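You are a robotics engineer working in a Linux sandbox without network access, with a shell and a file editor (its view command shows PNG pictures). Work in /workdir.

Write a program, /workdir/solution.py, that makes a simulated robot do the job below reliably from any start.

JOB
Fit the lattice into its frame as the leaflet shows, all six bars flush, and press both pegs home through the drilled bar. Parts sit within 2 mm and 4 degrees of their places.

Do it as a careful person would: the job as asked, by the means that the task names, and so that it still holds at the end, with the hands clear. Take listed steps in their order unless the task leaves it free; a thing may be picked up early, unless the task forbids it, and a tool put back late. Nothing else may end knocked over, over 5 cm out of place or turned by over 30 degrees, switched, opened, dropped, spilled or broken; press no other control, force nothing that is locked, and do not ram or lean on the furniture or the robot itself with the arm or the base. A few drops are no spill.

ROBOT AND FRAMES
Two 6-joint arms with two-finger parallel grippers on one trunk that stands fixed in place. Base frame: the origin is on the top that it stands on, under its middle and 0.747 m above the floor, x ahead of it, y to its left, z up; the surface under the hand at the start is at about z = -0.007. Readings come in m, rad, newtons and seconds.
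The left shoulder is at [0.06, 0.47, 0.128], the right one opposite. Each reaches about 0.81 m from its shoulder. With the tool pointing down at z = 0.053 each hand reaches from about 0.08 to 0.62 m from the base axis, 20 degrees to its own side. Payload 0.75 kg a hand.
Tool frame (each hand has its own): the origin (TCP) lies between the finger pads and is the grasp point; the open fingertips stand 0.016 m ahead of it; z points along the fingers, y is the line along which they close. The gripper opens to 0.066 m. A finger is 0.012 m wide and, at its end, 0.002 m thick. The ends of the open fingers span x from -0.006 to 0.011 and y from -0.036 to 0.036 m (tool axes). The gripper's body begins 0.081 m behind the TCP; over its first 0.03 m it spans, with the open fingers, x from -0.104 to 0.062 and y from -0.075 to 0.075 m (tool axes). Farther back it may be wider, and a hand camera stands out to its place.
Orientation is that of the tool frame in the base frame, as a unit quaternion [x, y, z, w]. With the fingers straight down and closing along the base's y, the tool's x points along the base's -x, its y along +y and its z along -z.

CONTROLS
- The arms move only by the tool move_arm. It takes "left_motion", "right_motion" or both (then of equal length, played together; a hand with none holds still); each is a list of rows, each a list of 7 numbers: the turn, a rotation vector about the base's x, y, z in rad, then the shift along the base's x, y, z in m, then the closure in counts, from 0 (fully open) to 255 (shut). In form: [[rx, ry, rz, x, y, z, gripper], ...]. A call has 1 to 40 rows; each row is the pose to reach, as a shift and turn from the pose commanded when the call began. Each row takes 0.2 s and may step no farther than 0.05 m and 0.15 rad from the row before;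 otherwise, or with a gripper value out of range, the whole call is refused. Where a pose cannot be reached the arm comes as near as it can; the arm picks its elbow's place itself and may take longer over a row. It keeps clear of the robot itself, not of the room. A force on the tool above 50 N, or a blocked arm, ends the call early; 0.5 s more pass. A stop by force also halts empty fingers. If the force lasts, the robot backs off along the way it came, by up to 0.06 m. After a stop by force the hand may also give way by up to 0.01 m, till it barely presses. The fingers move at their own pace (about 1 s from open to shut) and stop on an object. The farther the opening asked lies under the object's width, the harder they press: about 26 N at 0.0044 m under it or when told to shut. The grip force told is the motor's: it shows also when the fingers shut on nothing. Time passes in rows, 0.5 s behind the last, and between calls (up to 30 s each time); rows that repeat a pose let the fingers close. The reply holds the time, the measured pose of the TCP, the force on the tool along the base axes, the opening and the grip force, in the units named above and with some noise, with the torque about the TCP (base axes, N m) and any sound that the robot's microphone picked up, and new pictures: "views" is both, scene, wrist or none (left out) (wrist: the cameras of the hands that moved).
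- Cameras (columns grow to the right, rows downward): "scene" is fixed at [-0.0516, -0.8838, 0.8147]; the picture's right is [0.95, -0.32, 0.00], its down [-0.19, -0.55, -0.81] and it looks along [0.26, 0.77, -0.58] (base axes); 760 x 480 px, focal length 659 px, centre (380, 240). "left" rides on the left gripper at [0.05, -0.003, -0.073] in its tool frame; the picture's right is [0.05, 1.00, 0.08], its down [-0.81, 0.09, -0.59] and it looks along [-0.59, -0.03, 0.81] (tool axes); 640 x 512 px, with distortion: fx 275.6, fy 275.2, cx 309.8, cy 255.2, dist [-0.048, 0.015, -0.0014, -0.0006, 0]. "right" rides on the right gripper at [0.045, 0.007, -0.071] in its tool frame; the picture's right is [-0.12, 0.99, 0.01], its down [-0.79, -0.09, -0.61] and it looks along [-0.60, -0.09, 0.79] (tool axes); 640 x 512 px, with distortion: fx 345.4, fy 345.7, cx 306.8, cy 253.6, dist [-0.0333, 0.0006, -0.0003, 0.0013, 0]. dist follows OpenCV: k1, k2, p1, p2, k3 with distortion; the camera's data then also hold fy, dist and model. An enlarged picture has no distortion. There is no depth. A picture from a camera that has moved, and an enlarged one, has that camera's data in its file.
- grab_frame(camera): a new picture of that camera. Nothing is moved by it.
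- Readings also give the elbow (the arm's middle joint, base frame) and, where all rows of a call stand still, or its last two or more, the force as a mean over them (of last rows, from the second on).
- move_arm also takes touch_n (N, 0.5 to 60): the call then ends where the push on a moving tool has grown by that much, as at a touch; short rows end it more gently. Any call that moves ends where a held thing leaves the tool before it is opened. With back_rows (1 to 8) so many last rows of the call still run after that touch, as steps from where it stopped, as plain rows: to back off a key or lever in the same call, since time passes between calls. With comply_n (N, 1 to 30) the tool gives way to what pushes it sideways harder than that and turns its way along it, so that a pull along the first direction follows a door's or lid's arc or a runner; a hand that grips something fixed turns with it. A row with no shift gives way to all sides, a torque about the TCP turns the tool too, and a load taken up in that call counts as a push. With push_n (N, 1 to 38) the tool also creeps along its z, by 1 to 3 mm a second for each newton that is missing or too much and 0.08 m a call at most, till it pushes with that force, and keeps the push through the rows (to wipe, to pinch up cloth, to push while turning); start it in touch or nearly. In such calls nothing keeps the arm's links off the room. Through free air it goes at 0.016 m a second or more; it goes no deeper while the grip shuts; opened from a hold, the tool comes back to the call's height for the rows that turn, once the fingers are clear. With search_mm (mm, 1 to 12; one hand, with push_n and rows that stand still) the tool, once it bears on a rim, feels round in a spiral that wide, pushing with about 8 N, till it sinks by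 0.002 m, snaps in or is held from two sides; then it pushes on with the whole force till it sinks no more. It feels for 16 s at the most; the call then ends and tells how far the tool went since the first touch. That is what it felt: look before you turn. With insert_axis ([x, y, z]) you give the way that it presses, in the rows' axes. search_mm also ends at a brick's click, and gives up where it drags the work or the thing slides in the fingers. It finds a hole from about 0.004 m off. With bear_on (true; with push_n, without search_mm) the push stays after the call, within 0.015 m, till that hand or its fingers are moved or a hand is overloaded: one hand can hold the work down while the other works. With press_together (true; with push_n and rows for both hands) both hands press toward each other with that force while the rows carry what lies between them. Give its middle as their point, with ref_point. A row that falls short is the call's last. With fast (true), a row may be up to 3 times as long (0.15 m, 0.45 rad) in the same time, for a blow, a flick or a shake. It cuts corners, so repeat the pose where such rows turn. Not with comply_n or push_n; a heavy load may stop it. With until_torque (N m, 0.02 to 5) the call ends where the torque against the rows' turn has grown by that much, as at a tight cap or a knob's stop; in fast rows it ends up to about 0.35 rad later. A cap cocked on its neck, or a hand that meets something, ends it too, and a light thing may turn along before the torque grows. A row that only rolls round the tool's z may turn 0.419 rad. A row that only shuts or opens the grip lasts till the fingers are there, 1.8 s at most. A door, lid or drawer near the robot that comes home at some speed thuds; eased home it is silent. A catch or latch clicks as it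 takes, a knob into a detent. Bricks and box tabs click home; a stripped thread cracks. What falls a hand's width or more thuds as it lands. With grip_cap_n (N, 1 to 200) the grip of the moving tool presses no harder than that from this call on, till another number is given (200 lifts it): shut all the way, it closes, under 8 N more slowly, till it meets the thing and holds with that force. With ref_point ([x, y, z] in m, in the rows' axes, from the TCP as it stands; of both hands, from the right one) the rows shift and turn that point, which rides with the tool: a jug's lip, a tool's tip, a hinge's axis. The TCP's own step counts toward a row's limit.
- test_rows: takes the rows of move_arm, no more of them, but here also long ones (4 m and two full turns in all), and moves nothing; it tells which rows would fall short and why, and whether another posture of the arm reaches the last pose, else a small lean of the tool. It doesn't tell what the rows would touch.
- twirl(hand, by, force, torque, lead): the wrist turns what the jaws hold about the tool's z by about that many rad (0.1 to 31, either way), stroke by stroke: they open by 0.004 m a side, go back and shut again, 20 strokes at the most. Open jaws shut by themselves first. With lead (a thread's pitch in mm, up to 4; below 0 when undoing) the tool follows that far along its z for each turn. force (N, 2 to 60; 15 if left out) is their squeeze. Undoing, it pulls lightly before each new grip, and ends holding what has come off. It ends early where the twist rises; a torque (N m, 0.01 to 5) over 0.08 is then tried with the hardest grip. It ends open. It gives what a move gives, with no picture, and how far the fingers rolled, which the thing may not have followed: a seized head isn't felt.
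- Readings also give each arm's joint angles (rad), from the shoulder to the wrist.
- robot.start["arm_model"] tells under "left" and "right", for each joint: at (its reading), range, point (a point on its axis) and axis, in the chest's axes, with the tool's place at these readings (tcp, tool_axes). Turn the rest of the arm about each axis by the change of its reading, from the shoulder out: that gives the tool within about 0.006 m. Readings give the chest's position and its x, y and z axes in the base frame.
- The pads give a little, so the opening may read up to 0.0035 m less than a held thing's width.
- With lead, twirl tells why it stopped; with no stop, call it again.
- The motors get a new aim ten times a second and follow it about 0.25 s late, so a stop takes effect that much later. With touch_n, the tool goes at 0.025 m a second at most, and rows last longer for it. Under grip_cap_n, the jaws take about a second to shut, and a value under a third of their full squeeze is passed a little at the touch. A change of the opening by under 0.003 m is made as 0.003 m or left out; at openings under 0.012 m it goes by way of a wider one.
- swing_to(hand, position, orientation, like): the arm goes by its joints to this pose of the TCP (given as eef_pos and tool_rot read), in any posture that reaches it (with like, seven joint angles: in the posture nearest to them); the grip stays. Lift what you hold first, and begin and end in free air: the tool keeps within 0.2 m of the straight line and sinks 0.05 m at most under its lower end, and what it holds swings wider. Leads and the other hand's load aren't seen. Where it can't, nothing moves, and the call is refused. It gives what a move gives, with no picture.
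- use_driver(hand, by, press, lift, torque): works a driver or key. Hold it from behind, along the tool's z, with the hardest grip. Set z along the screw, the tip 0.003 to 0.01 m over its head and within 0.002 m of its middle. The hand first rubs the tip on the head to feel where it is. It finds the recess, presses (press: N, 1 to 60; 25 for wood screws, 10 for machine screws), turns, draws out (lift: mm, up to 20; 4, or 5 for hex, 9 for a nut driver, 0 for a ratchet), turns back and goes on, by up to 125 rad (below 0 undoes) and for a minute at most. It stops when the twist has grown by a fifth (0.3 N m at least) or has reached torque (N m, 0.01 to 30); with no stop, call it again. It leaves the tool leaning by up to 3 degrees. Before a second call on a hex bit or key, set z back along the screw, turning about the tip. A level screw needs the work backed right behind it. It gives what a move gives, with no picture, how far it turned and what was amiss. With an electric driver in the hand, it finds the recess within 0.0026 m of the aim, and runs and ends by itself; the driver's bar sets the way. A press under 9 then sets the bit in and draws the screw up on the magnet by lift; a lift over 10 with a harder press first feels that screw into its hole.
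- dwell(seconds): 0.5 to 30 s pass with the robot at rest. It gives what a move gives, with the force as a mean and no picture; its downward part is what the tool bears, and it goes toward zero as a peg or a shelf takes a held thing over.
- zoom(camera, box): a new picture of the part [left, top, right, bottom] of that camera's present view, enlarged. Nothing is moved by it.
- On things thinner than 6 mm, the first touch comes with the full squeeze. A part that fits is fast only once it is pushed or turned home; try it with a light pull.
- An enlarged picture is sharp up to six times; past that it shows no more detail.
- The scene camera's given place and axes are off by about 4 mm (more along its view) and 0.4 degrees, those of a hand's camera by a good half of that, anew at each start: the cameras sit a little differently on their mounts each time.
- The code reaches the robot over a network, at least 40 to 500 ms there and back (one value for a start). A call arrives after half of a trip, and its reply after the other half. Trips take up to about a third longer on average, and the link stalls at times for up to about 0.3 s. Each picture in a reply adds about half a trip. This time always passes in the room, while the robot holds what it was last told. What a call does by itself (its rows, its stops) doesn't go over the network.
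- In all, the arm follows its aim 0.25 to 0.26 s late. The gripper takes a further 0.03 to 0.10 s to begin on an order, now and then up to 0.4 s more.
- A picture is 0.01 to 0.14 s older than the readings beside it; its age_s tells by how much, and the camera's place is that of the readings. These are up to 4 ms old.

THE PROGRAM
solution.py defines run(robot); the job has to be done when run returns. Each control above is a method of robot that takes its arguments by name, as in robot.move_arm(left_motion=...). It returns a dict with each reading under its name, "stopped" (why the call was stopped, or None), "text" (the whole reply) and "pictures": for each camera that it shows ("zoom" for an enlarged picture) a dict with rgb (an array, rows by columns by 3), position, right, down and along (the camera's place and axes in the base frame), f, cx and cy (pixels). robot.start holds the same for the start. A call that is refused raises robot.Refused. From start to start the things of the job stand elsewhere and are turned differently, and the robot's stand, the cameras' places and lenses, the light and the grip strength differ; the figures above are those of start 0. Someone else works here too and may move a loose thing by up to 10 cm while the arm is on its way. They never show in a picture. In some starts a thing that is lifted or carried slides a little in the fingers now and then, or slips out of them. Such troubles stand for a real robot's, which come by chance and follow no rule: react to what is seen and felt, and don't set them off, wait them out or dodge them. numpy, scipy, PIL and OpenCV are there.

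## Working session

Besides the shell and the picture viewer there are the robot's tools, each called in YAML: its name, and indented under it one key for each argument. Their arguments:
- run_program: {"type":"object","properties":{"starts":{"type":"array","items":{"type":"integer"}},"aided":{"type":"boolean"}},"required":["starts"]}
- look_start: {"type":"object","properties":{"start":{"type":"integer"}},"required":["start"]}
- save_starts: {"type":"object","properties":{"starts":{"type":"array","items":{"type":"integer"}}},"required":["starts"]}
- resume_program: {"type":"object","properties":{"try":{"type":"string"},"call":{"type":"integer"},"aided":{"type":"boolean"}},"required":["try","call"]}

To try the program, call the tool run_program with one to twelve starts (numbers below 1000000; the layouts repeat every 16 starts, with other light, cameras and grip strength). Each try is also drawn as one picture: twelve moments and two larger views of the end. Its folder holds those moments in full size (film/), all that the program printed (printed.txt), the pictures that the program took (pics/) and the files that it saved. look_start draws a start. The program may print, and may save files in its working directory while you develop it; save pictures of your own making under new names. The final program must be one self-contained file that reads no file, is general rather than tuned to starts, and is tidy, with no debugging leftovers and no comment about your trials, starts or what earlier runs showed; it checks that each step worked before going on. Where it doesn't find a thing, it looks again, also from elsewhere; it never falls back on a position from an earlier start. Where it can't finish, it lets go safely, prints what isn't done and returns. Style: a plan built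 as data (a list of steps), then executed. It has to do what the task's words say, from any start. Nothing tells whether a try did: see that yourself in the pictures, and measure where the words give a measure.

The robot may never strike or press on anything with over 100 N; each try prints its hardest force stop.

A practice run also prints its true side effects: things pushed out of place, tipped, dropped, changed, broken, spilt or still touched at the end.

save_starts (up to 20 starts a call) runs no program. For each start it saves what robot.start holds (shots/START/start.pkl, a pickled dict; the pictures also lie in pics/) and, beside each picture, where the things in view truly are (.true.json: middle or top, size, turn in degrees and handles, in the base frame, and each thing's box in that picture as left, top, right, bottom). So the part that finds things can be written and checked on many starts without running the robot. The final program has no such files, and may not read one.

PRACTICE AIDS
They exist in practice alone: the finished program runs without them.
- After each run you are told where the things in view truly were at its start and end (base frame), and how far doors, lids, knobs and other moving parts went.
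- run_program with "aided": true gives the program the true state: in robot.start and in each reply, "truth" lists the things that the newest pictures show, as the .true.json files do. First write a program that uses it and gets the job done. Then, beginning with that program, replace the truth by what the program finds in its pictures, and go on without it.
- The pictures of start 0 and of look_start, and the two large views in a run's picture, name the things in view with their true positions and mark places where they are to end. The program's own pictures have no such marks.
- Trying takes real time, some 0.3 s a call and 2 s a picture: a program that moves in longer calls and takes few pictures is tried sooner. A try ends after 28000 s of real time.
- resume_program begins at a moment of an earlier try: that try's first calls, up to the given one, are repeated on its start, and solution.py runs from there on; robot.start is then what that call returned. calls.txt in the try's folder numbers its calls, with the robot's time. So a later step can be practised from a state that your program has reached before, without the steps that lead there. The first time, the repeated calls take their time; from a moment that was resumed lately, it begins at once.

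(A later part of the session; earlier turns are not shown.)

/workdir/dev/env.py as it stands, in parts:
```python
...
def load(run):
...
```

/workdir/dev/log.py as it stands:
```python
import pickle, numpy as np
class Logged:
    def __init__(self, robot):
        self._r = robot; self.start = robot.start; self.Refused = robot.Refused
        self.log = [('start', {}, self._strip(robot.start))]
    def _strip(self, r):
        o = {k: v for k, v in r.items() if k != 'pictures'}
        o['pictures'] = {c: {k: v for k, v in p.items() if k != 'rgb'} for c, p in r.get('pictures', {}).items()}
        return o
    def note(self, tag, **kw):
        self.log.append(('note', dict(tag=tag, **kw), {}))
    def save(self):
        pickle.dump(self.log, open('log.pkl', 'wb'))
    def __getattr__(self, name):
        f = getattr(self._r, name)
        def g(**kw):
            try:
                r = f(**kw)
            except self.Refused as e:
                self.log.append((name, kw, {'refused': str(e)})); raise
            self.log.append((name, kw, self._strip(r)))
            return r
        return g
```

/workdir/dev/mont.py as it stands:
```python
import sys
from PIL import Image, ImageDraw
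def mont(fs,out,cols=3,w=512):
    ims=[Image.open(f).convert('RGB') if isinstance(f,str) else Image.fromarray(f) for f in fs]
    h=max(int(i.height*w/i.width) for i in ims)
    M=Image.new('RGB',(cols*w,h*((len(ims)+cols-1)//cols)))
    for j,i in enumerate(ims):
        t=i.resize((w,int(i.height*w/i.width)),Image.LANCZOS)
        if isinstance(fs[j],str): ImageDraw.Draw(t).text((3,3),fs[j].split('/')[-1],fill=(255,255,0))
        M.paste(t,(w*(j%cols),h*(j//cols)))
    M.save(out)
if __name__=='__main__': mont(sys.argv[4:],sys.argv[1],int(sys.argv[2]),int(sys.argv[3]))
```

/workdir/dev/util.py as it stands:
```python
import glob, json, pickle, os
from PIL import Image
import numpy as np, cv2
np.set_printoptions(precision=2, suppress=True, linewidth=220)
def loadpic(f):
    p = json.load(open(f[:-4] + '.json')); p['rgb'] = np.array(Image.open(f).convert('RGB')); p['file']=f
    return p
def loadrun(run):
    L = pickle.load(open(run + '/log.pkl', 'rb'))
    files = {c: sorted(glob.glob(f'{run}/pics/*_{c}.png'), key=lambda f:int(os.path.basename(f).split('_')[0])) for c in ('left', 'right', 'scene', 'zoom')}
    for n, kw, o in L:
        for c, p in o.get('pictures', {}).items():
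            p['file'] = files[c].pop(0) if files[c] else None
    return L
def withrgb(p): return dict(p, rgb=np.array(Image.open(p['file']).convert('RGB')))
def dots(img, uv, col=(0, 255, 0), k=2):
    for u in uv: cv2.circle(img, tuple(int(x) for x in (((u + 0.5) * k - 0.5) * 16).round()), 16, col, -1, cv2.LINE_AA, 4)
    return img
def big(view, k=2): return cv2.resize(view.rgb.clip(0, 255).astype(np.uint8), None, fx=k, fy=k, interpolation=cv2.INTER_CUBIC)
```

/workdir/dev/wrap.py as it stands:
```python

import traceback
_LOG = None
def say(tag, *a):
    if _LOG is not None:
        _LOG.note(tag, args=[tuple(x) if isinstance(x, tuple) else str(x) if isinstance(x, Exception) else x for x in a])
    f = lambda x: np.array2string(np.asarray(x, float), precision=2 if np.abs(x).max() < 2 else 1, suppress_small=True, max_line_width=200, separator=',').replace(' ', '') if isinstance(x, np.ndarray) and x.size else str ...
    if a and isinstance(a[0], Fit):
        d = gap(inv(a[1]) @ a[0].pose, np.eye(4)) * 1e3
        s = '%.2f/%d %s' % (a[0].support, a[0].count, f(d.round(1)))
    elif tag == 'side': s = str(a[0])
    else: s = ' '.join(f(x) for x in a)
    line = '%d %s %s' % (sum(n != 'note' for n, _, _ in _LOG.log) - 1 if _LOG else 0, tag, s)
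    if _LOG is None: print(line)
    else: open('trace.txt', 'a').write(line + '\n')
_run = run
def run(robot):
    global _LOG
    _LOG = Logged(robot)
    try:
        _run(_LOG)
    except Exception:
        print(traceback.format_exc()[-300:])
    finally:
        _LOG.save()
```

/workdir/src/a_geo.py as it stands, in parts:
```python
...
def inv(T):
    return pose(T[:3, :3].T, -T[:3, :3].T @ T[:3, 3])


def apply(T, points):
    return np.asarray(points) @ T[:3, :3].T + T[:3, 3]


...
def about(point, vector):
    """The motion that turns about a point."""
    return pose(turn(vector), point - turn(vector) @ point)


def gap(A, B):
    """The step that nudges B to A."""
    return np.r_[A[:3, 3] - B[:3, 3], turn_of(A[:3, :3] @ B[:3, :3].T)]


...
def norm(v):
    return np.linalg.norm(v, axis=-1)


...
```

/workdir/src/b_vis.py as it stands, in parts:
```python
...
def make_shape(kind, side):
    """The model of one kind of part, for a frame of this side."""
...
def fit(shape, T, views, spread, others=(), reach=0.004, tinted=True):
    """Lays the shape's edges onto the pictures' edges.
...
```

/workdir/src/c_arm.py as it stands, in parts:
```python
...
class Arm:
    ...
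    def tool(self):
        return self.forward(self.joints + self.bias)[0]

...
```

run_program:
  starts: [5,28,33,35,36,37,40,41]
  aided: true

```text
start 5: the program ran to its end; ended at 610 s after 236 calls; force stops 0; side effects: none; picture: runs/028_start5/film.png
truly, at the start (base frame, m): lattice frame middle [0.325, -0.03, 0.009], turned -16.0 degrees; pale lattice bar middle [0.319, -0.359, 0.009], turned 177.0 degrees; pale lattice bar middle [0.33, 0.357, 0.009], turned -164.0 degrees; pale lattice bar middle [0.331, 0.179, 0.009], turned -6.0 degrees; brown lattice bar middle [0.338, -0.237, 0.009], turned -13.0 degrees; drilled lattice bar middle [0.273, -0.286, 0.009], turned 1.0 degrees; brown lattice bar middle [0.359, 0.137, 0.009], turned -5.0 degrees; dark peg middle [0.277, 0.271, 0.025], turned 60.0 degrees; dark peg middle [0.316, 0.277, 0.025], turned -94.0 degrees; peg block middle [0.297, 0.274, 0.008], turned 10.0 degrees; lattice leaflet middle [0.607, -0.022, 0.121], turned -97.0 degrees
truly, at the end (base frame, m): lattice frame middle [0.327, -0.033, 0.009], turned -17.0 degrees; pale lattice bar middle [0.378, -0.049, 0.009], turned -107.0 degrees; pale lattice bar middle [0.275, -0.018, 0.009], turned 73.0 degrees; pale lattice bar middle [0.327, -0.033, 0.009], turned -107.0 degrees; brown lattice bar middle [0.311, -0.085, 0.009], turned -17.0 degrees; drilled lattice bar middle [0.327, -0.033, 0.009], turned -17.0 degrees; brown lattice bar middle [0.343, 0.018, 0.009], turned -17.0 degrees; dark peg middle [0.223, -0.002, 0.017], turned 31.0 degrees; dark peg middle [0.43, -0.065, 0.017], turned -144.0 degrees; brass spacer middle [0.194, -0.404, 0.008], turned -113.0 degrees; brass spacer middle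 [0.36, -0.438, 0.008], turned -51.0 degrees; red wedge middle [0.289, 0.597, 0.027], turned -76.0 degrees; peg block middle [0.296, 0.275, 0.008], turned 10.0 degrees; dowel block middle [0.161, 0.625, 0.008], turned 21.0 degrees; short rail blank middle [0.172, -0.65, 0.009], turned -93.0 degrees; guide bar middle [0.376, -0.667, 0.006], turned -96.0 degrees
All steps are done.

start 28: the program ran to its end; ended at 500 s after 184 calls; force stops 0; side effects: none; picture: runs/028_start28/film.png
truly, at the start (base frame, m): lattice frame middle [0.251, 0.0, 0.004], turned 93.0 degrees; pale lattice bar middle [0.507, -0.277, 0.004], turned -164.0 degrees; pale lattice bar middle [0.33, -0.194, 0.004], turned 7.0 degrees; pale lattice bar middle [0.177, 0.267, 0.004], turned 7.0 degrees; brown lattice bar middle [0.278, 0.153, 0.004], turned 178.0 degrees; drilled lattice bar middle [0.261, 0.228, 0.004], turned -164.0 degrees; brown lattice bar middle [0.354, -0.235, 0.004], turned 13.0 degrees; dark peg middle [0.235, 0.354, 0.019], turned -133.0 degrees; dark peg middle [0.273, 0.341, 0.019], turned 44.0 degrees; peg block middle [0.254, 0.348, 0.002], turned -19.0 degrees; lattice leaflet middle [0.559, 0.053, 0.135], turned -81.0 degrees; brass spacer middle [0.388, -0.416, 0.003], turned -89.0 degrees; brass spacer middle [0.295, -0.45, 0.003], turned -79.0 degrees
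truly, at the end (base frame, m): lattice frame middle [0.251, 0.003, 0.004], turned 96.0 degrees; pale lattice bar middle [0.256, -0.052, 0.004], turned -174.0 degrees; pale lattice bar middle [0.251, 0.003, 0.004], turned 6.0 degrees; pale lattice bar middle [0.246, 0.057, 0.004], turned 6.0 degrees; brown lattice bar middle [0.306, 0.008, 0.004], turned 96.0 degrees; drilled lattice bar middle [0.251, 0.003, 0.004], turned 96.0 degrees; brown lattice bar middle [0.196, -0.003, 0.004], turned 96.0 degrees; dark peg middle [0.262, -0.108, 0.011], turned 171.0 degrees; dark peg middle [0.24, 0.114, 0.011], turned 12.0 degrees; brass spacer middle [0.295, -0.45, 0.003], turned -79.0 degrees; peg block middle [0.252, 0.349, 0.002], turned -19.0 degrees; brass spacer middle [0.388, -0.416, 0.003], turned -89.0 degrees; short rail blank middle [0.285, -0.64, 0.004], turned -85.0 degrees; guide bar middle [0.492, -0.572, -0.001], turned -73.0 degrees
All steps are done.

start 33: the program ran to its end; ended at 481 s after 187 calls; force stops 0; side effects: none; picture: runs/028_start33/film.png
truly, at the start (base frame, m): lattice frame middle [0.248, 0.004, 0.002], turned -95.0 degrees; pale lattice bar middle [0.29, 0.164, 0.002], turned 1.0 degrees; pale lattice bar middle [0.284, 0.236, 0.002], turned 10.0 degrees; pale lattice bar middle [0.214, -0.246, 0.002], turned -171.0 degrees; brown lattice bar middle [0.234, -0.19, 0.002], turned 7.0 degrees; drilled lattice bar middle [0.441, 0.405, 0.002], turned -171.0 degrees; brown lattice bar middle [0.288, -0.322, 0.002], turned -11.0 degrees; dark peg middle [0.384, 0.331, 0.018], turned 115.0 degrees; dark peg middle [0.425, 0.34, 0.018], turned -25.0 degrees; lattice leaflet middle [0.571, -0.005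, 0.128], turned -91.0 degrees; brass spacer middle [0.239, -0.386, 0.002], turned -35.0 degrees; peg block middle [0.404, 0.336, 0.0], turned 13.0 degrees; brass spacer middle [0.356, -0.392, 0.002], turned -143.0 degrees
truly, at the end (base frame, m): lattice frame middle [0.25, 0.001, 0.002], turned -96.0 degrees; pale lattice bar middle [0.25, 0.001, 0.002], turned -6.0 degrees; pale lattice bar middle [0.256, 0.056, 0.002], turned -6.0 degrees; pale lattice bar middle [0.244, -0.055, 0.002], turned 174.0 degrees; brown lattice bar middle [0.195, 0.007, 0.002], turned 84.0 degrees; drilled lattice bar middle [0.25, 0.001, 0.002], turned 84.0 degrees; brown lattice bar middle [0.306, -0.006, 0.002], turned 84.0 degrees; dark peg middle [0.262, 0.113, 0.01], turned 78.0 degrees; dark peg middle [0.238, -0.112, 0.01], turned -84.0 degrees; brass spacer middle [0.239, -0.386, 0.002], turned -35.0 degrees; brass spacer middle [0.356, -0.392, 0.002], turned -143.0 degrees; peg block middle [0.403, 0.334, 0.0], turned 14.0 degrees; short rail blank middle [0.206, -0.618, 0.002], turned -117.0 degrees; guide bar middle [0.409, -0.618, -0.002], turned -99.0 degrees; trial dowel middle [0.131, 0.674, 0.018], turned -65.0 degrees; trial dowel middle [0.099, 0.659, 0.018], turned -65.0 degrees
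All steps are done.

start 35: the program ran to its end; ended at 570 s after 225 calls; force stops 0; side effects: none; picture: runs/028_start35/film.png
truly, at the start (base frame, m): lattice frame middle [0.317, -0.006, 0.007], turned -77.0 degrees; pale lattice bar middle [0.28, -0.187, 0.007], turned -166.0 degrees; pale lattice bar middle [0.418, -0.249, 0.007], turned 13.0 degrees; pale lattice bar middle [0.298, 0.222, 0.007], turned -164.0 degrees; brown lattice bar middle [0.291, 0.157, 0.007], turned -162.0 degrees; drilled lattice bar middle [0.154, 0.241, 0.007], turned -174.0 degrees; brown lattice bar middle [0.46, -0.197, 0.007], turned 10.0 degrees; dark peg middle [0.298, 0.322, 0.023], turned 45.0 degrees; dark peg middle [0.337, 0.338, 0.023], turned 135.0 degrees; lattice leaflet middle [0.585, 0.108, 0.133], turned -79.0 degrees; brass spacer middle [0.379, -0.327, 0.006], turned -83.0 degrees; peg block middle [0.317, 0.33, 0.005], turned 22.0 degrees; brass spacer middle [0.445, -0.322, 0.006], turned -108.0 degrees
truly, at the end (base frame, m): lattice frame middle [0.314, 0.002, 0.007], turned -77.0 degrees; pale lattice bar middle [0.314, 0.002, 0.007], turned -167.0 degrees; pale lattice bar middle [0.326, -0.054, 0.007], turned 13.0 degrees; pale lattice bar middle [0.301, 0.057, 0.007], turned -167.0 degrees; brown lattice bar middle [0.369, 0.014, 0.007], turned 103.0 degrees; drilled lattice bar middle [0.313, 0.002, 0.007], turned 103.0 degrees; brown lattice bar middle [0.258, -0.011, 0.007], turned 103.0 degrees; dark peg middle [0.339, -0.111, 0.015], turned -19.0 degrees; dark peg middle [0.288, 0.114, 0.015], turned 109.0 degrees; peg block middle [0.316, 0.331, 0.005], turned 22.0 degrees; brass spacer middle [0.379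, -0.327, 0.006], turned -83.0 degrees; short rail blank middle [0.283, -0.619, 0.007], turned -88.0 degrees; brass spacer middle [0.445, -0.322, 0.006], turned -108.0 degrees; guide bar middle [0.582, -0.586, 0.003], turned -73.0 degrees
Trying to fit the drilled bar: the left arm stopped: stopped in row 4 (left hand): the held thing left the tool; the commanded pose is now the measured one
All steps are done.

start 36: the program ran to its end; ended at 523 s after 186 calls; force stops 0; side effects: none; picture: runs/028_start36/film.png
truly, at the start (base frame, m): lattice frame middle [0.21, 0.007, 0.003], turned 98.0 degrees; pale lattice bar middle [0.281, -0.143, 0.003], turned -172.0 degrees; pale lattice bar middle [0.339, -0.278, 0.003], turned -155.0 degrees; pale lattice bar middle [0.195, 0.191, 0.003], turned 7.0 degrees; brown lattice bar middle [0.342, 0.328, 0.003], turned -170.0 degrees; drilled lattice bar middle [0.234, 0.231, 0.003], turned -170.0 degrees; brown lattice bar middle [0.311, -0.204, 0.003], turned 16.0 degrees; dark peg middle [0.1, 0.305, 0.018], turned -60.0 degrees; dark peg middle [0.139, 0.307, 0.018], turned -72.0 degrees; lattice leaflet middle [0.495, 0.089, 0.122], turned -80.0 degrees; peg block middle [0.12, 0.306, 0.002], turned 2.0 degrees; brass spacer middle [0.373, -0.333, 0.003], turned -86.0 degrees; brass spacer middle [0.26, -0.388, 0.003], turned -108.0 degrees
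truly, at the end (base frame, m): lattice frame middle [0.209, 0.01, 0.003], turned 97.0 degrees; pale lattice bar middle [0.209, 0.01, 0.003], turned -173.0 degrees; pale lattice bar middle [0.215, -0.042, 0.003], turned -173.0 degrees; pale lattice bar middle [0.202, 0.062, 0.003], turned 7.0 degrees; brown lattice bar middle [0.261, 0.017, 0.003], turned 97.0 degrees; drilled lattice bar middle [0.209, 0.01, 0.003], turned 97.0 degrees; brown lattice bar middle [0.156, 0.003, 0.003], turned 97.0 degrees; dark peg middle [0.195, 0.116, 0.011], turned -53.0 degrees; dark peg middle [0.222, -0.096, 0.01], turned -84.0 degrees; brass spacer middle [0.26, -0.388, 0.003], turned -108.0 degrees; short rail blank middle [0.218, -0.564, 0.004], turned -105.0 degrees; brass spacer middle [0.373, -0.333, 0.003], turned -86.0 degrees; peg block middle [0.121, 0.307, 0.002], turned 2.0 degrees; guide bar middle [0.508, -0.529, 0.0], turned -84.0 degrees; drill jig leaflet middle [0.637, -0.512, 0.122], turned -80.0 degrees; bush block middle [0.394, -0.781, 0.002], turned 10.0 degrees
All steps are done.

start 37: the program ran to its end; ended at 568 s after 208 calls; force stops 0; side effects: none; picture: runs/028_start37/film.png
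truly, at the start (base frame, m): lattice frame middle [0.325, -0.03, 0.009], turned -16.0 degrees; pale lattice bar middle [0.319, -0.359, 0.009], turned 177.0 degrees; pale lattice bar middle [0.33, 0.357, 0.009], turned -164.0 degrees; pale lattice bar middle [0.331, 0.179, 0.009], turned -6.0 degrees; brown lattice bar middle [0.338, -0.237, 0.009], turned -13.0 degrees; drilled lattice bar middle [0.273, -0.286, 0.009], turned 1.0 degrees; brown lattice bar middle [0.359, 0.137, 0.009], turned -5.0 degrees; dark peg middle [0.277, 0.271, 0.025], turned 60.0 degrees; dark peg middle [0.316, 0.277, 0.025], turned -94.0 degrees; peg block middle [0.297, 0.274, 0.008], turned 10.0 degrees; lattice leaflet middle [0.607, -0.022, 0.121], turned -97.0 degrees; red wedge middle [0.289, 0.597, 0.027], turned -76.0 degrees; brass spacer middle [0.194, -0.404, 0.008], turned -113.0 degrees; brass spacer middle [0.36, -0.438, 0.008], turned -51.0 degrees
truly, at the end (base frame, m): lattice frame middle [0.327, -0.03, 0.009], turned -14.0 degrees; pale lattice bar middle [0.379, -0.043, 0.009], turned -104.0 degrees; pale lattice bar middle [0.275, -0.017, 0.009], turned 76.0 degrees; pale lattice bar middle [0.327, -0.03, 0.009], turned -104.0 degrees; brown lattice bar middle [0.314, -0.082, 0.009], turned -14.0 degrees; drilled lattice bar middle [0.327, -0.03, 0.009], turned -14.0 degrees; brown lattice bar middle [0.34, 0.022, 0.009], turned -14.0 degrees; dark peg middle [0.222, -0.003, 0.017], turned 32.0 degrees; brass spacer middle [0.194, -0.404, 0.008], turned -113.0 degrees; brass spacer middle [0.36, -0.438, 0.008], turned -51.0 degrees; red wedge middle [0.289, 0.597, 0.027], turned -76.0 degrees; peg block middle [0.295, 0.277, 0.008], turned 10.0 degrees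; dowel block middle [0.161, 0.625, 0.008], turned 21.0 degrees; short rail blank middle [0.172, -0.65, 0.009], turned -93.0 degrees; guide bar middle [0.376, -0.667, 0.006], turned -96.0 degrees; drill jig leaflet middle [0.554, -0.681, 0.121], turned -95.0 degrees
Trying to fit the drilled bar: the drilled bar is not where it was
All steps are done.

start 40: the program ran to its end; ended at 732 s after 303 calls; force stops 0; side effects: none; picture: runs/028_start40/film.png
truly, at the start (base frame, m): lattice frame middle [0.299, -0.107, 0.009], turned -107.0 degrees; pale lattice bar middle [0.331, 0.063, 0.009], turned -3.0 degrees; pale lattice bar middle [0.255, 0.251, 0.009], turned 149.0 degrees; pale lattice bar middle [0.354, -0.444, 0.009], turned 163.0 degrees; brown lattice bar middle [0.302, -0.303, 0.009], turned 167.0 degrees; drilled lattice bar middle [0.407, 0.112, 0.009], turned 175.0 degrees; brown lattice bar middle [0.249, -0.333, 0.009], turned -9.0 degrees; dark peg middle [0.454, 0.227, 0.025], turned 89.0 degrees; dark peg middle [0.494, 0.219, 0.025], turned 176.0 degrees; lattice leaflet middle [0.584, -0.208, 0.128], turned -97.0 degrees; peg block middle [0.474, 0.223, 0.008], turned -12.0 degrees; brass spacer middle [0.277, -0.512, 0.009], turned -142.0 degrees; brass spacer middle [0.223, -0.5, 0.009], turned -84.0 degrees
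truly, at the end (base frame, m): lattice frame middle [0.294, -0.101, 0.009], turned -108.0 degrees; pale lattice bar middle [0.294, -0.101, 0.009], turned -18.0 degrees; pale lattice bar middle [0.311, -0.049, 0.009], turned 162.0 degrees; pale lattice bar middle [0.277, -0.154, 0.009], turned 162.0 degrees; brown lattice bar middle [0.241, -0.084, 0.009], turned -108.0 degrees; drilled lattice bar middle [0.294, -0.101, 0.009], turned 72.0 degrees; brown lattice bar middle [0.346, -0.118, 0.009], turned 72.0 degrees; dark peg middle [0.462, 0.222, 0.022], turned 58.0 degrees; dark peg middle [0.26, -0.207, 0.017], turned 87.0 degrees; brass spacer middle [0.277, -0.512, 0.009], turned -142.0 degrees; brass spacer middle [0.223, -0.5, 0.009], turned -84.0 degrees; trial dowel middle [0.229, 0.573, 0.025], turned -74.0 degrees; trial dowel middle [0.263, 0.583, 0.025], turned -74.0 degrees; trial dowel middle [0.219, 0.607, 0.025], turned -74.0 degrees; trial dowel middle [0.254, 0.617, 0.025], turned -74.0 degrees; dowel block middle [0.258, 0.6, 0.008], turned 16.0 degrees
Trying to fit the first pale bar: the pale bar is not where it was
Trying to set the second peg: the peg does not go in
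Trying to set the second peg: no loose peg is seen
Trying to set the second peg: no loose peg is seen
Trying to set the second peg: no loose peg is seen
Trying to set the second peg: no loose peg is seen
Not done: set the second peg; press the second peg home; check that all bars are flush

start 41: the program ran to its end; ended at 545 s after 209 calls; force stops 0; side effects: none; picture: runs/028_start41/film.png
truly, at the start (base frame, m): lattice frame middle [0.301, 0.058, 0.005], turned -76.0 degrees; pale lattice bar middle [0.281, 0.204, 0.005], turned 10.0 degrees; pale lattice bar middle [0.372, -0.266, 0.005], turned -166.0 degrees; pale lattice bar middle [0.246, 0.307, 0.005], turned 7.0 degrees; brown lattice bar middle [0.257, -0.132, 0.005], turned 22.0 degrees; drilled lattice bar middle [0.325, 0.27, 0.005], turned -163.0 degrees; brown lattice bar middle [0.319, -0.189, 0.005], turned -162.0 degrees; lattice leaflet middle [0.554, 0.067, 0.124], turned -74.0 degrees; brass spacer middle [0.434, -0.349, 0.005], turned -39.0 degrees; brass spacer middle [0.3, -0.386, 0.005], turned -48.0 degrees; peg block middle [0.353, 0.442, 0.003], turned 26.0 degrees
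truly, at the end (base frame, m): lattice frame middle [0.297, 0.06, 0.005], turned -75.0 degrees; pale lattice bar middle [0.297, 0.06, 0.005], turned 15.0 degrees; pale lattice bar middle [0.31, 0.009, 0.005], turned -165.0 degrees; pale lattice bar middle [0.284, 0.111, 0.005], turned 15.0 degrees; brown lattice bar middle [0.348, 0.073, 0.005], turned 105.0 degrees; drilled lattice bar middle [0.297, 0.06, 0.005], turned 105.0 degrees; brown lattice bar middle [0.246, 0.047, 0.005], turned -75.0 degrees; dark peg middle [0.27, 0.163, 0.012], turned 171.0 degrees; brass spacer middle [0.3, -0.386, 0.005], turned -48.0 degrees; peg block middle [0.353, 0.442, 0.003], turned 25.0 degrees; short rail blank middle [0.29, -0.546, 0.005], turned -73.0 degrees; brass spacer middle [0.434, -0.349, 0.005], turned -39.0 degrees; red wedge middle [0.119, 0.683, 0.02], turned -83.0 degrees; guide bar middle [0.532, -0.495, 0.001], turned -89.0 degrees; trial dowel middle [0.005, 0.671, 0.021], turned -89.0 degrees; trial dowel middle [0.005, 0.706, 0.021], turned -89.0 degrees
Trying to fit the second pale bar: the pale bar is not where it was
All steps are done.
```

```bash
cd /workdir && python3 dev/pegs.py 028 | awk '{printf "%s %s %s .. %s %s %s %s %s;", $2,$3,$4,$(NF-4),$(NF-3),$(NF-2),$(NF-1),$NF}'; echo; grep -h -A2 sweep runs/028*/trace.txt | grep -v held; grep -h -A12 "plan peg" runs/028*/trace.txt | grep held | cut -d' ' -f3- | tr '\n' ';'; echo; tac runs/028_start40/trace.txt | sed '/plan peg/q' | tac | grep -v -E "over|frame" | head -42 | cut -c1-90
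```

```text
5 l 8(10) .. 2(30)S 2(0) | 2(0) t3;5 l 8(13) .. 5(42) 5(5) | 5(1) t4;28 l 6(8) .. 2(11)S 2(0) | 2(0) t2;28 l 7(10) .. 2(12)S 2(2) | 2(2) t3;33 l 7(11) .. 2(15)S 2(2) | 2(0) t1;33 l 7(12) .. 2(15)S 2(4) | 2(0) t2;35 l 3(7) .. 2(10)S 2(0) | 2(0) t3;35 l 6(8) .. 2(10)S 2(3) | 2(0) t3;36 l 7(9) .. 2(18)S 2(0) | 2(-1) t1;36 l 7(12) .. 2(31)S 2(1) | 2(-1) t1;37 l 8(10) .. 2(30)S 2(2) | 2(1) t3;37 l 8(13) .. 2(22)S 2(3) | 2(0) t4;40 l 5(8) .. 1(13)S 1(3) | 2(0) t1;41 l 8(8) .. 5(38) 5(-2) | 5(1) t2;41 l 6(10) .. 1(13)S 1(0) | 1(-1) t2;
32 sweep 
33 ends [0.36,0.66]
--
34 sweep 
35 ends [0.09,-0.03]
--
67 sweep 
68 ends [0.16,0.21]
--
49 sweep 
50 ends [0.42,0.27]
--
112 sweep 
113 ends [-6.7,4.4]
0.98/41 [-0.4,0.1,1.,-3.3,5.5,0.];1.00/42 [-0.2,0.,0.2,-1.9,0.1,-0.];0.95/40 [0.2,0.2,-0.2,-1.2,-7.5,-0.];0.93/39 [-0.1,0.1,0.2,0.2,2.9,-0.];0.95/40 [0.2,-0.3,0.4,-0.4,-10.1,-0.];0.95/40 [-0.2,-0.,0.2,-0.1,-1.3,-0.];0.90/38 [0.5,-0.5,0.7,-3.4,-10.7,-0.];0.88/37 [-0.3,-0.,0.7,-1.8,4.7,0.];0.98/41 [0.3,0.2,2.2,-0.2,1.5,-0.];0.98/41 [-0.1,-0.,0.1,-0.3,-1.4,0.];0.93/39 [0.4,0.,0.2,-2.,-3.5,0.];0.82/31 [-0.2,0.1,0.1,-0.,5.1,-0.];0.98/41 [-0.4,0.1,0.3,2.3,7.,-0.];0.93/39 [0.,-0.,0.1,1.8,-4.5,0.];0.88/37 [0.4,-0.4,0.1,-7.,-11.5,-0.];0.93/39 [-0.2,0.2,0.1,-3.5,2.8,-0.];1.00/42 [-1.3,-0.2,1.,-0.9,11.7,-0.];1.00/42 [-0.5,0.,0.4,-0.5,-0.1,-0.];0.95/40 [0.4,-0.1,0.6,0.2,-5.4,-0.];0.93/39 [-0.2,0.,0.3,1.1,0.9,0.];1.00/42 [-0.3,1.4,0.5,0.7,1.2,0.];1.00/42 [-0.,0.,0.1,0.1,-1.7,-0.];0.76/32 [0.3,0.4,0.,-2.2,-4.9,0.];0.62/26 [1.2,0.4,0.1,-3.1,-77.2,-0.3];1.00/42 [0.,-0.4,0.8,-3.7,3.7,0.];1.00/42 [-0.2,-0.,0.2,-3.5,0.8,0.];0.98/41 [0.5,-0.3,0.5,-2.2,0.6,-0.];0.95/40 [-0.1,0.,0.2,-0.1,3.1,-0.];0.97/39 [-0.,-0.4,1.8,-1.8,2.8,-0.];0.95/38 [-0.2,0.,0.2,-0.9,-2.7,-0.];0.95/37 [0.7,-0.2,0.3,0.1,-6.2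,0.];1.00/39 [-0.4,-0.1,0.4,1.1,2.2,-0.];
173 plan peg left 0.0 10.0 [-32.2,-60.5]
175 block 0.99/81 [1.1,-0.1,-0.,0.4,-2.1,6.]
175 peg 0.78/21 [0.3,0.2,0.1,-0.8,1.9,0.]
176 block 0.92/76 [-0.2,0.3,-0.3,0.2,-1.1,5.5]
176 peg 0.89/24 [0.1,-0.1,0.1,0.3,0.7,-0.]
178 grasp [0.,0.6,1.,-4.6,-8.7,0.8]
181 held 0.76/32 [0.3,0.4,0.,-2.2,-4.9,0.]
183 held 0.62/26 [1.2,0.4,0.1,-3.1,-77.2,-0.3]
190 in [0.75,-0.94,-1.36] [-0.4,0.1,10.8]
192 held 0.62/26 [0.1,0.3,0.1,-3.,0.5,-0.]
198 in [1.5,-2.4,-1.6] [2.5,-4.8,13.2]
200 held 0.69/29 [-0.2,0.1,0.2,0.6,4.1,-0.]
207 in [1.5,-3.5,-1.6] [1.4,-5.9,12.9]
209 held 0.64/27 [-0.1,-0.2,0.2,-3.4,1.7,-0.]
214 in [0.7,-2.2,-1.5] [-1.7,3.,11.7]
216 held 0.74/31 [-2.8,0.3,2.8,0.6,79.,0.9]
220 in [2.1,-3.3,-0.] [-0.1,-2.7,10.9]
222 held 0.64/27 [-0.3,-0.1,0.1,-0.6,3.8,-0.]
227 in [1.7,-2.4,0.4] [2.3,-2.8,12.2]
229 held 0.67/28 [-1.6,-0.,0.4,-0.7,82.4,0.9]
234 in [1.1,-2.2,-0.8] [-0.2,0.1,9.4]
236 held 0.69/29 [-0.4,-0.,0.3,-1.1,5.1,-0.]
240 in [1.2,-2.5,-0.1] [-1.,1.5,10.]
241 TROUBLE the peg does not go in
262 refound 0.95/1667 [-1.,1.,-0.1,-0.4,3.7,-2.3]
262 candidate block 1.15 [0.48,0.21,0.01] [0.41,0.19]
262 candidate block 1.04 [0.35,-0.64,0.01] [0.,0.]
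262 candidate block 1.01 [0.35,-0.69,0.01] [0.,0.]
262 TROUBLE no loose peg is seen
275 refound 0.90/3187 [0.4,-0.2,0.3,0.,1.9,0.4]
275 candidate block 1.23 [0.48,0.22,0.01] [0.33,0.26]
275 candidate block 1.07 [0.35,-0.64,0.] [0.,0.]
275 candidate block 0.88 [0.35,0.66,0.01] [0.,0.]
275 TROUBLE no loose peg is seen
288 refound 0.91/3428 [0.1,-0.1,0.4,-1.1,0.8,-0.1]
288 candidate block 1.24 [0.48,0.22,0.01] [0.59,0.33]
288 candidate block 1.1 [0.35,-0.6,0.01] [0.,0.]
288 candidate block 0.88 [0.26,0.57,0.01] [0.,0.]
288 TROUBLE no loose peg is seen
301 refound 0.94/1652 [-1.1,0.2,-0.6,-0.7,1.9,0.3]
301 candidate block 1.14 [0.48,0.22,0.01] [0.44,0.37]
301 candidate block 0.99 [0.34,-0.61,0.02] [0.,0.]
```

```bash
cd /workdir && python3 - <<'E'
import pickle,numpy as np
Lg=[x for x in pickle.load(open('runs/028_start40/log.pkl','rb')) if x[0]!='note']
for k in (178,179,180,181,182,183,189,190,192,216,229,241,246,247,248,249):
    o=Lg[k][2]; t=o['truth']; t=t if isinstance(t,list) else t['things']
    b=min([x for x in t if x['name']=='dark peg'],key=lambda x:np.linalg.norm(np.array(x['centre'])-o['left_eef_pos']))
    print(k,b['centre'],((np.array(b['centre'])-o['left_eef_pos'])*1e3).round(),b['tilt'],o['left_opening'])
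E
cat dev/show.py | head -20; python3 dev/show.py runs/028_start40 2 640 181 183
```

```text
178 [0.454, 0.228, 0.025] [ -1.  -4. -27.] 0 0.0216
179 [0.454, 0.229, 0.025] [ -1.  -3. -26.] 4 0.007
180 [0.453, 0.229, 0.053] [ -2.  -3. -25.] 4 0.0067
181 [0.324, 0.008, 0.071] [ -5.  -5. -26.] 4 0.0067
182 [0.326, 0.007, 0.064] [ -4.  -5. -26.] 4 0.0067
183 [0.326, 0.008, 0.051] [ -4.  -5. -26.] 3 0.0067
189 [0.325, 0.01, 0.038] [ -5.  -3. -27.] 4 0.0067
190 [0.326, 0.009, 0.038] [ -4.  -3. -26.] 3 0.0067
192 [0.323, 0.009, 0.048] [ -6.  -3. -26.] 6 0.0067
216 [0.328, 0.008, 0.051] [ -6.  -0. -26.] 17 0.0065
229 [0.326, 0.01, 0.048] [ -6.   0. -24.] 26 0.0067
241 [0.325, 0.01, 0.057] [ -6.   0. -23.] 27 0.0067
246 [0.451, 0.23, 0.043] [ -5.   1. -24.] 26 0.0067
247 [0.451, 0.231, 0.036] [ -4.   1. -24.] 26 0.0067
248 [0.455, 0.226, 0.034] [ -6.   1. -22.] 36 0.0067
249 [0.455, 0.226, 0.034] [ -6.   1. -22.] 36 0.0067
from env import *
job,V=load(sys.argv[1]); L=job.L; calls=[int(x) for x in sys.argv[4:]]; ims=[]; kind='pale'
SH={k:make_shape(k,L) for k in ('frame','pale','brown','drilled','block','peg')}
for v in V:
    items=[]
    for n in v.notes:
        t=n['tag']
        if t in('bar','held','CHECK'): items.append((SH[kind],n['args'][0][0]))
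        if t.lower() in('frame','block','peg') and isinstance(n['args'][0],tuple): items.append((SH[t.lower()],n['args'][0][0]))
        if t=='plan': kind=n['args'][0] if n['args'][0] in SH else 'peg'
    if v.call in calls:
        Image.fromarray(overlay(v,items,2)).save(f'v/a{v.call}.png'); ims.append(f'v/a{v.call}.png')
os.system(f'python3 dev/mont.py v/m.png {sys.argv[2]} {sys.argv[3]} '+' '.join(ims))
```

View /workdir/v/m.png

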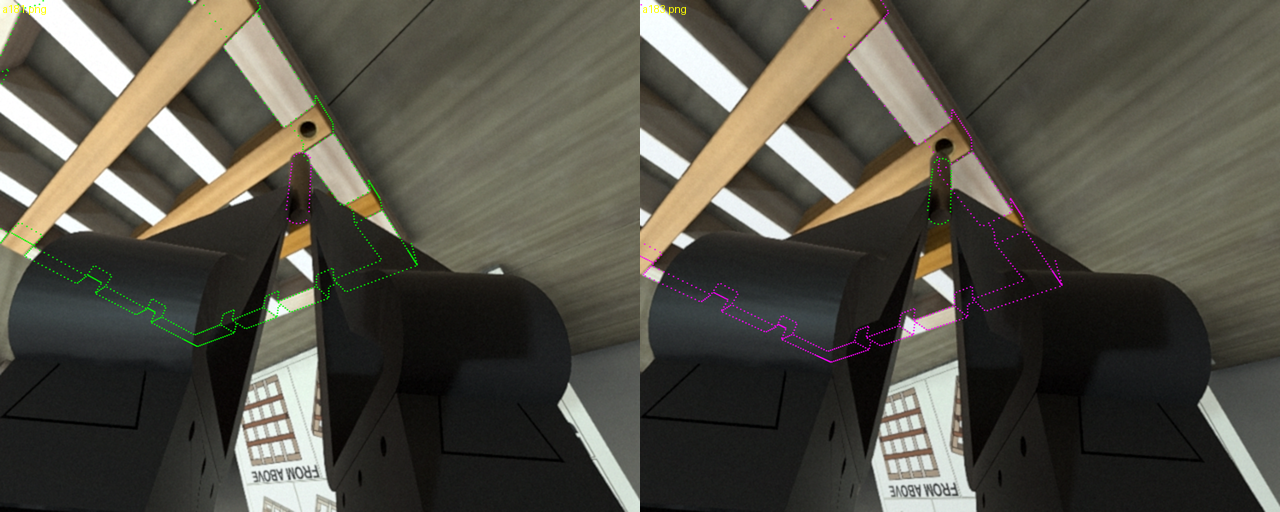

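```bash
cd /workdir && cat dev/env.py | head -60; python3 - <<'E'
import sys; sys.path.insert(0,'dev')
from env import *
job,V=load('runs/028_start40')
ims=[]
for v in V:
    if v.call in (151,181,183,192,209,216,229):
        ims.append(cv2.resize(np.clip((v.rgb[105:250,265:335]/255)**0.6*255,0,255).astype(np.uint8),None,fx=2.8,fy=2.8,interpolation=cv2.INTER_CUBIC))
print([v.call for v in V if 140<v.call<185])
Image.fromarray(np.hstack(ims)).save('v/m.png')
E
```

```text
import sys,time,glob; sys.path.insert(0,'/workdir/dev')
exec(''.join(open(f).read() for f in sorted(glob.glob('/workdir/src/[a-z]_*.py'))+['/workdir/dev/log.py','/workdir/dev/wrap.py']))
from util import *; from mont import mont; from lay import layout
class Fake: pass
def load(run):
    Lg=loadrun(run); r=Fake(); r.start=dict(Lg[0][2]); r.start['pictures']={c:withrgb(p) for c,p in r.start['pictures'].items()}
    job=Job(r); arms=job.arms; V=[]; k=0
    for n,kw,o in Lg[1:]:
        if n=='note' and kw['tag']=='side':
            for a,(b,m) in zip(arms,kw['args'][1]): a.bias,a.mount=b,m
            job.L,job.FT=kw['args'][0],kw['args'][2]
    for n,kw,o in Lg[1:]:
        k+=n!='note'
        if n=='note' and V: V[-1].notes.append(kw)
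        for a in arms:
            if a.name in o.get('pictures',{}):
                o=dict(o,pictures={a.name:withrgb(o['pictures'][a.name])}); a.note(o); V.append(a.view); a.view.call=k; a.view.tool=a.tool; a.view.notes=[]
    job.log=Lg
    return job,V
def loadcal(s,n='009'):
    job,V=load(f'runs/{n}_start{s}'); FT,L,c=pickle.load(open(f'runs/{n}_start{s}/cal.pkl','rb'))
    for a,(b,m) in zip(job.arms,c): a.bias,a.mount=b,m
    for v in V: v.pose=v.arm.camera(v.joints)[0]
    return job,V,FT,L
def overlay(v,items,k=2):
    im=big(v,k)
    for (sh,T),col in zip(items,[(0,255,0),(255,0,255),(0,200,255),(255,255,0)]*5): dots(im,v.project(sh.edges(T,v)[0]).clip(-999,2000),col,k)
    return im
def fakebench(L):
    b=Bench.__new__(Bench); b.side=L; b.height=HEIGHT*L; b.shapes={k:make_shape(k,L) for k in ('frame','pale','brown','drilled','block','peg')}
    b.filled=[Place(k,l) for k in('pale','brown','drilled') for l in LINES[k]]; b.loose,b.block,b.vacated=[],[],[]
    return b
def crop(v,p,r=40,k=4,pts=(),mask=False):
    c=v.project(p).round().astype(int); rgb=v.rgb.copy()
    if mask: rgb[...,2]+=90*v.robot_mask
    im=cv2.getRectSubPix(rgb.clip(0,255).astype(np.uint8),(2*r+1,2*r+1),(float(c[0]),float(c[1]))); im=cv2.resize(im,None,fx=k,fy=k,interpolation=cv2.INTER_CUBIC)
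    for P,col in zip(pts,[(0,255,0),(255,0,255),(0,200,255)]):
        for u in (v.project(P)-c+r+0.5)*k: cv2.circle(im,tuple(int(x) for x in u.clip(-99,9999)),0,col,1)
    return im
def sheet(ims,cols,f='v/m.png'):
    ims=list(ims)+[np.zeros_like(ims[0])]*(-len(ims)%cols)
    Image.fromarray(np.vstack([np.hstack(ims[i:i+cols]) for i in range(0,len(ims),cols)])).save(f)
[143, 144, 145, 150, 152, 166, 167, 175, 176, 181, 183]
```

View /workdir/v/m.png

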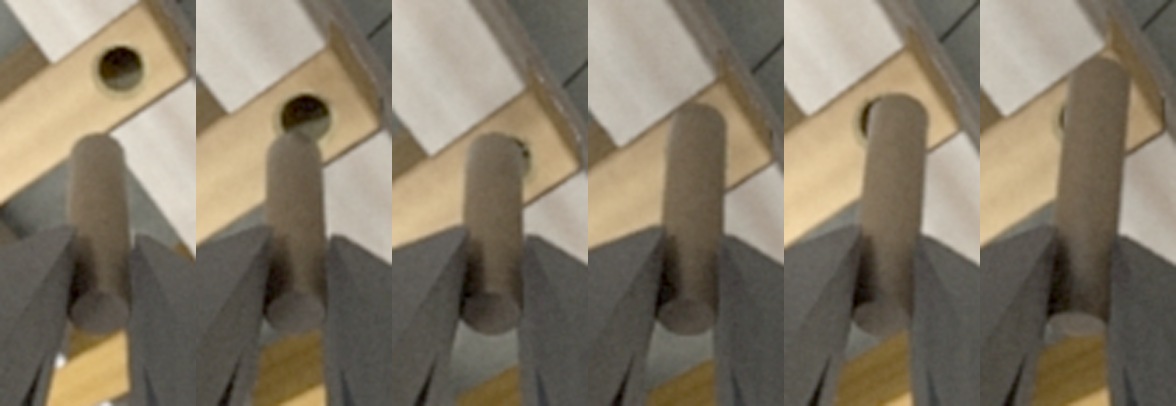

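```bash
cd /workdir && cat > dev/t21.py <<'E'
from env import *
for run in sys.argv[1:]:
  job,V=load('runs/'+run); sh=make_shape('peg',job.L); kind=None
  for v in V:
    for n in v.notes:
        if n['tag']=='held' and kind=='peg':
            g=n['args'][1]; out=[]
            for sp in ((0.0015,0.001,0.002,0.01,0.03,0.001),(0.0015,0.0015,0.002,0.04,0.03,0.001)):
                f=fit(sh,g,[v],sp,(),0.003,tinted=False); d=gap(inv(g)@f.pose,np.eye(4))*1e3
                out.append('%.2f %s'%(f.support,d[:5].round(1).tolist()))
            grip=apply(g,[0,0,sh.half[2]-0.004])
            r=[fit(sh,about(grip,0.08*p*v.tool[:3,1])@g,[v],sp,(),0.002,tinted=False).support for p in range(-3,4)]
            print(run[-2:],v.call,out[0][:4],out[1],(np.array(r)*100).round().astype(int))
        if n['tag']=='plan': kind=n['args'][0]
E
python3 dev/t21.py 028_start40 028_start33 028_start36
```

```text
40 150 1.00 1.00 [-0.3, 1.4, 0.5, 1.7, 1.3] [ 81  83  90 100 100  83  79]
40 152 1.00 1.00 [-0.1, 0.0, 0.1, 0.3, -1.6] [ 83  83  98 100  95  93  83]
40 181 0.76 0.90 [0.2, 0.8, 0.5, -45.2, 5.0] [69 74 79 90 88 60 64]
40 183 0.57 0.83 [-0.3, 0.2, 0.6, -46.8, 5.8] [71 71 62 81 83 64 79]
40 192 0.64 0.81 [-0.2, 0.2, 0.4, -18.6, 2.3] [79 74 71 81 93 90 76]
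40 200 0.71 0.76 [-0.3, 0.1, 0.3, -3.5, 4.2] [76 74 71 76 95 95 90]
40 209 0.64 0.69 [-0.0, -0.3, 0.1, -17.4, 4.0] [74 69 67 69 81 83 95]
40 216 0.60 0.60 [0.1, 0.1, -0.0, -5.1, 6.4] [71 64 62 60 64 74 76]
40 222 0.64 0.69 [-0.4, -0.1, 0.2, 0.5, 5.2] [67 60 67 69 71 76 76]
40 229 0.57 0.57 [-0.1, -0.2, -0.1, -4.3, 4.2] [69 64 57 57 67 76 76]
40 236 0.69 0.67 [-0.4, -0.0, 0.3, -5.7, 5.1] [60 62 64 67 76 79 79]
33 132 0.95 0.95 [0.2, -0.3, 0.4, -1.2, -10.1] [74 79 95 95 88 90 74]
33 134 0.95 0.95 [-0.2, -0.0, 0.2, -0.3, -1.2] [ 71  81  90  95  83 100  98]
33 164 0.90 0.93 [0.6, -0.6, 0.7, -16.7, -12.9] [71 81 86 90 83 81 74]
33 166 0.88 0.86 [-0.3, -0.0, 0.7, -6.4, 3.3] [55 71 76 86 83 93 79]
36 126 0.98 0.95 [-0.4, 0.1, 0.3, 6.6, 6.8] [69 88 83 95 98 83 74]
36 128 0.93 0.93 [0.0, -0.0, 0.1, 5.3, -4.7] [83 83 79 93 88 79 83]
36 159 0.86 0.93 [0.6, -0.4, -0.1, -26.1, -12.8] [71 79 81 93 81 74 71]
36 161 0.93 0.90 [-0.1, 0.2, 0.0, -11.3, 2.7] [81 74 79 90 88 98 71]
```

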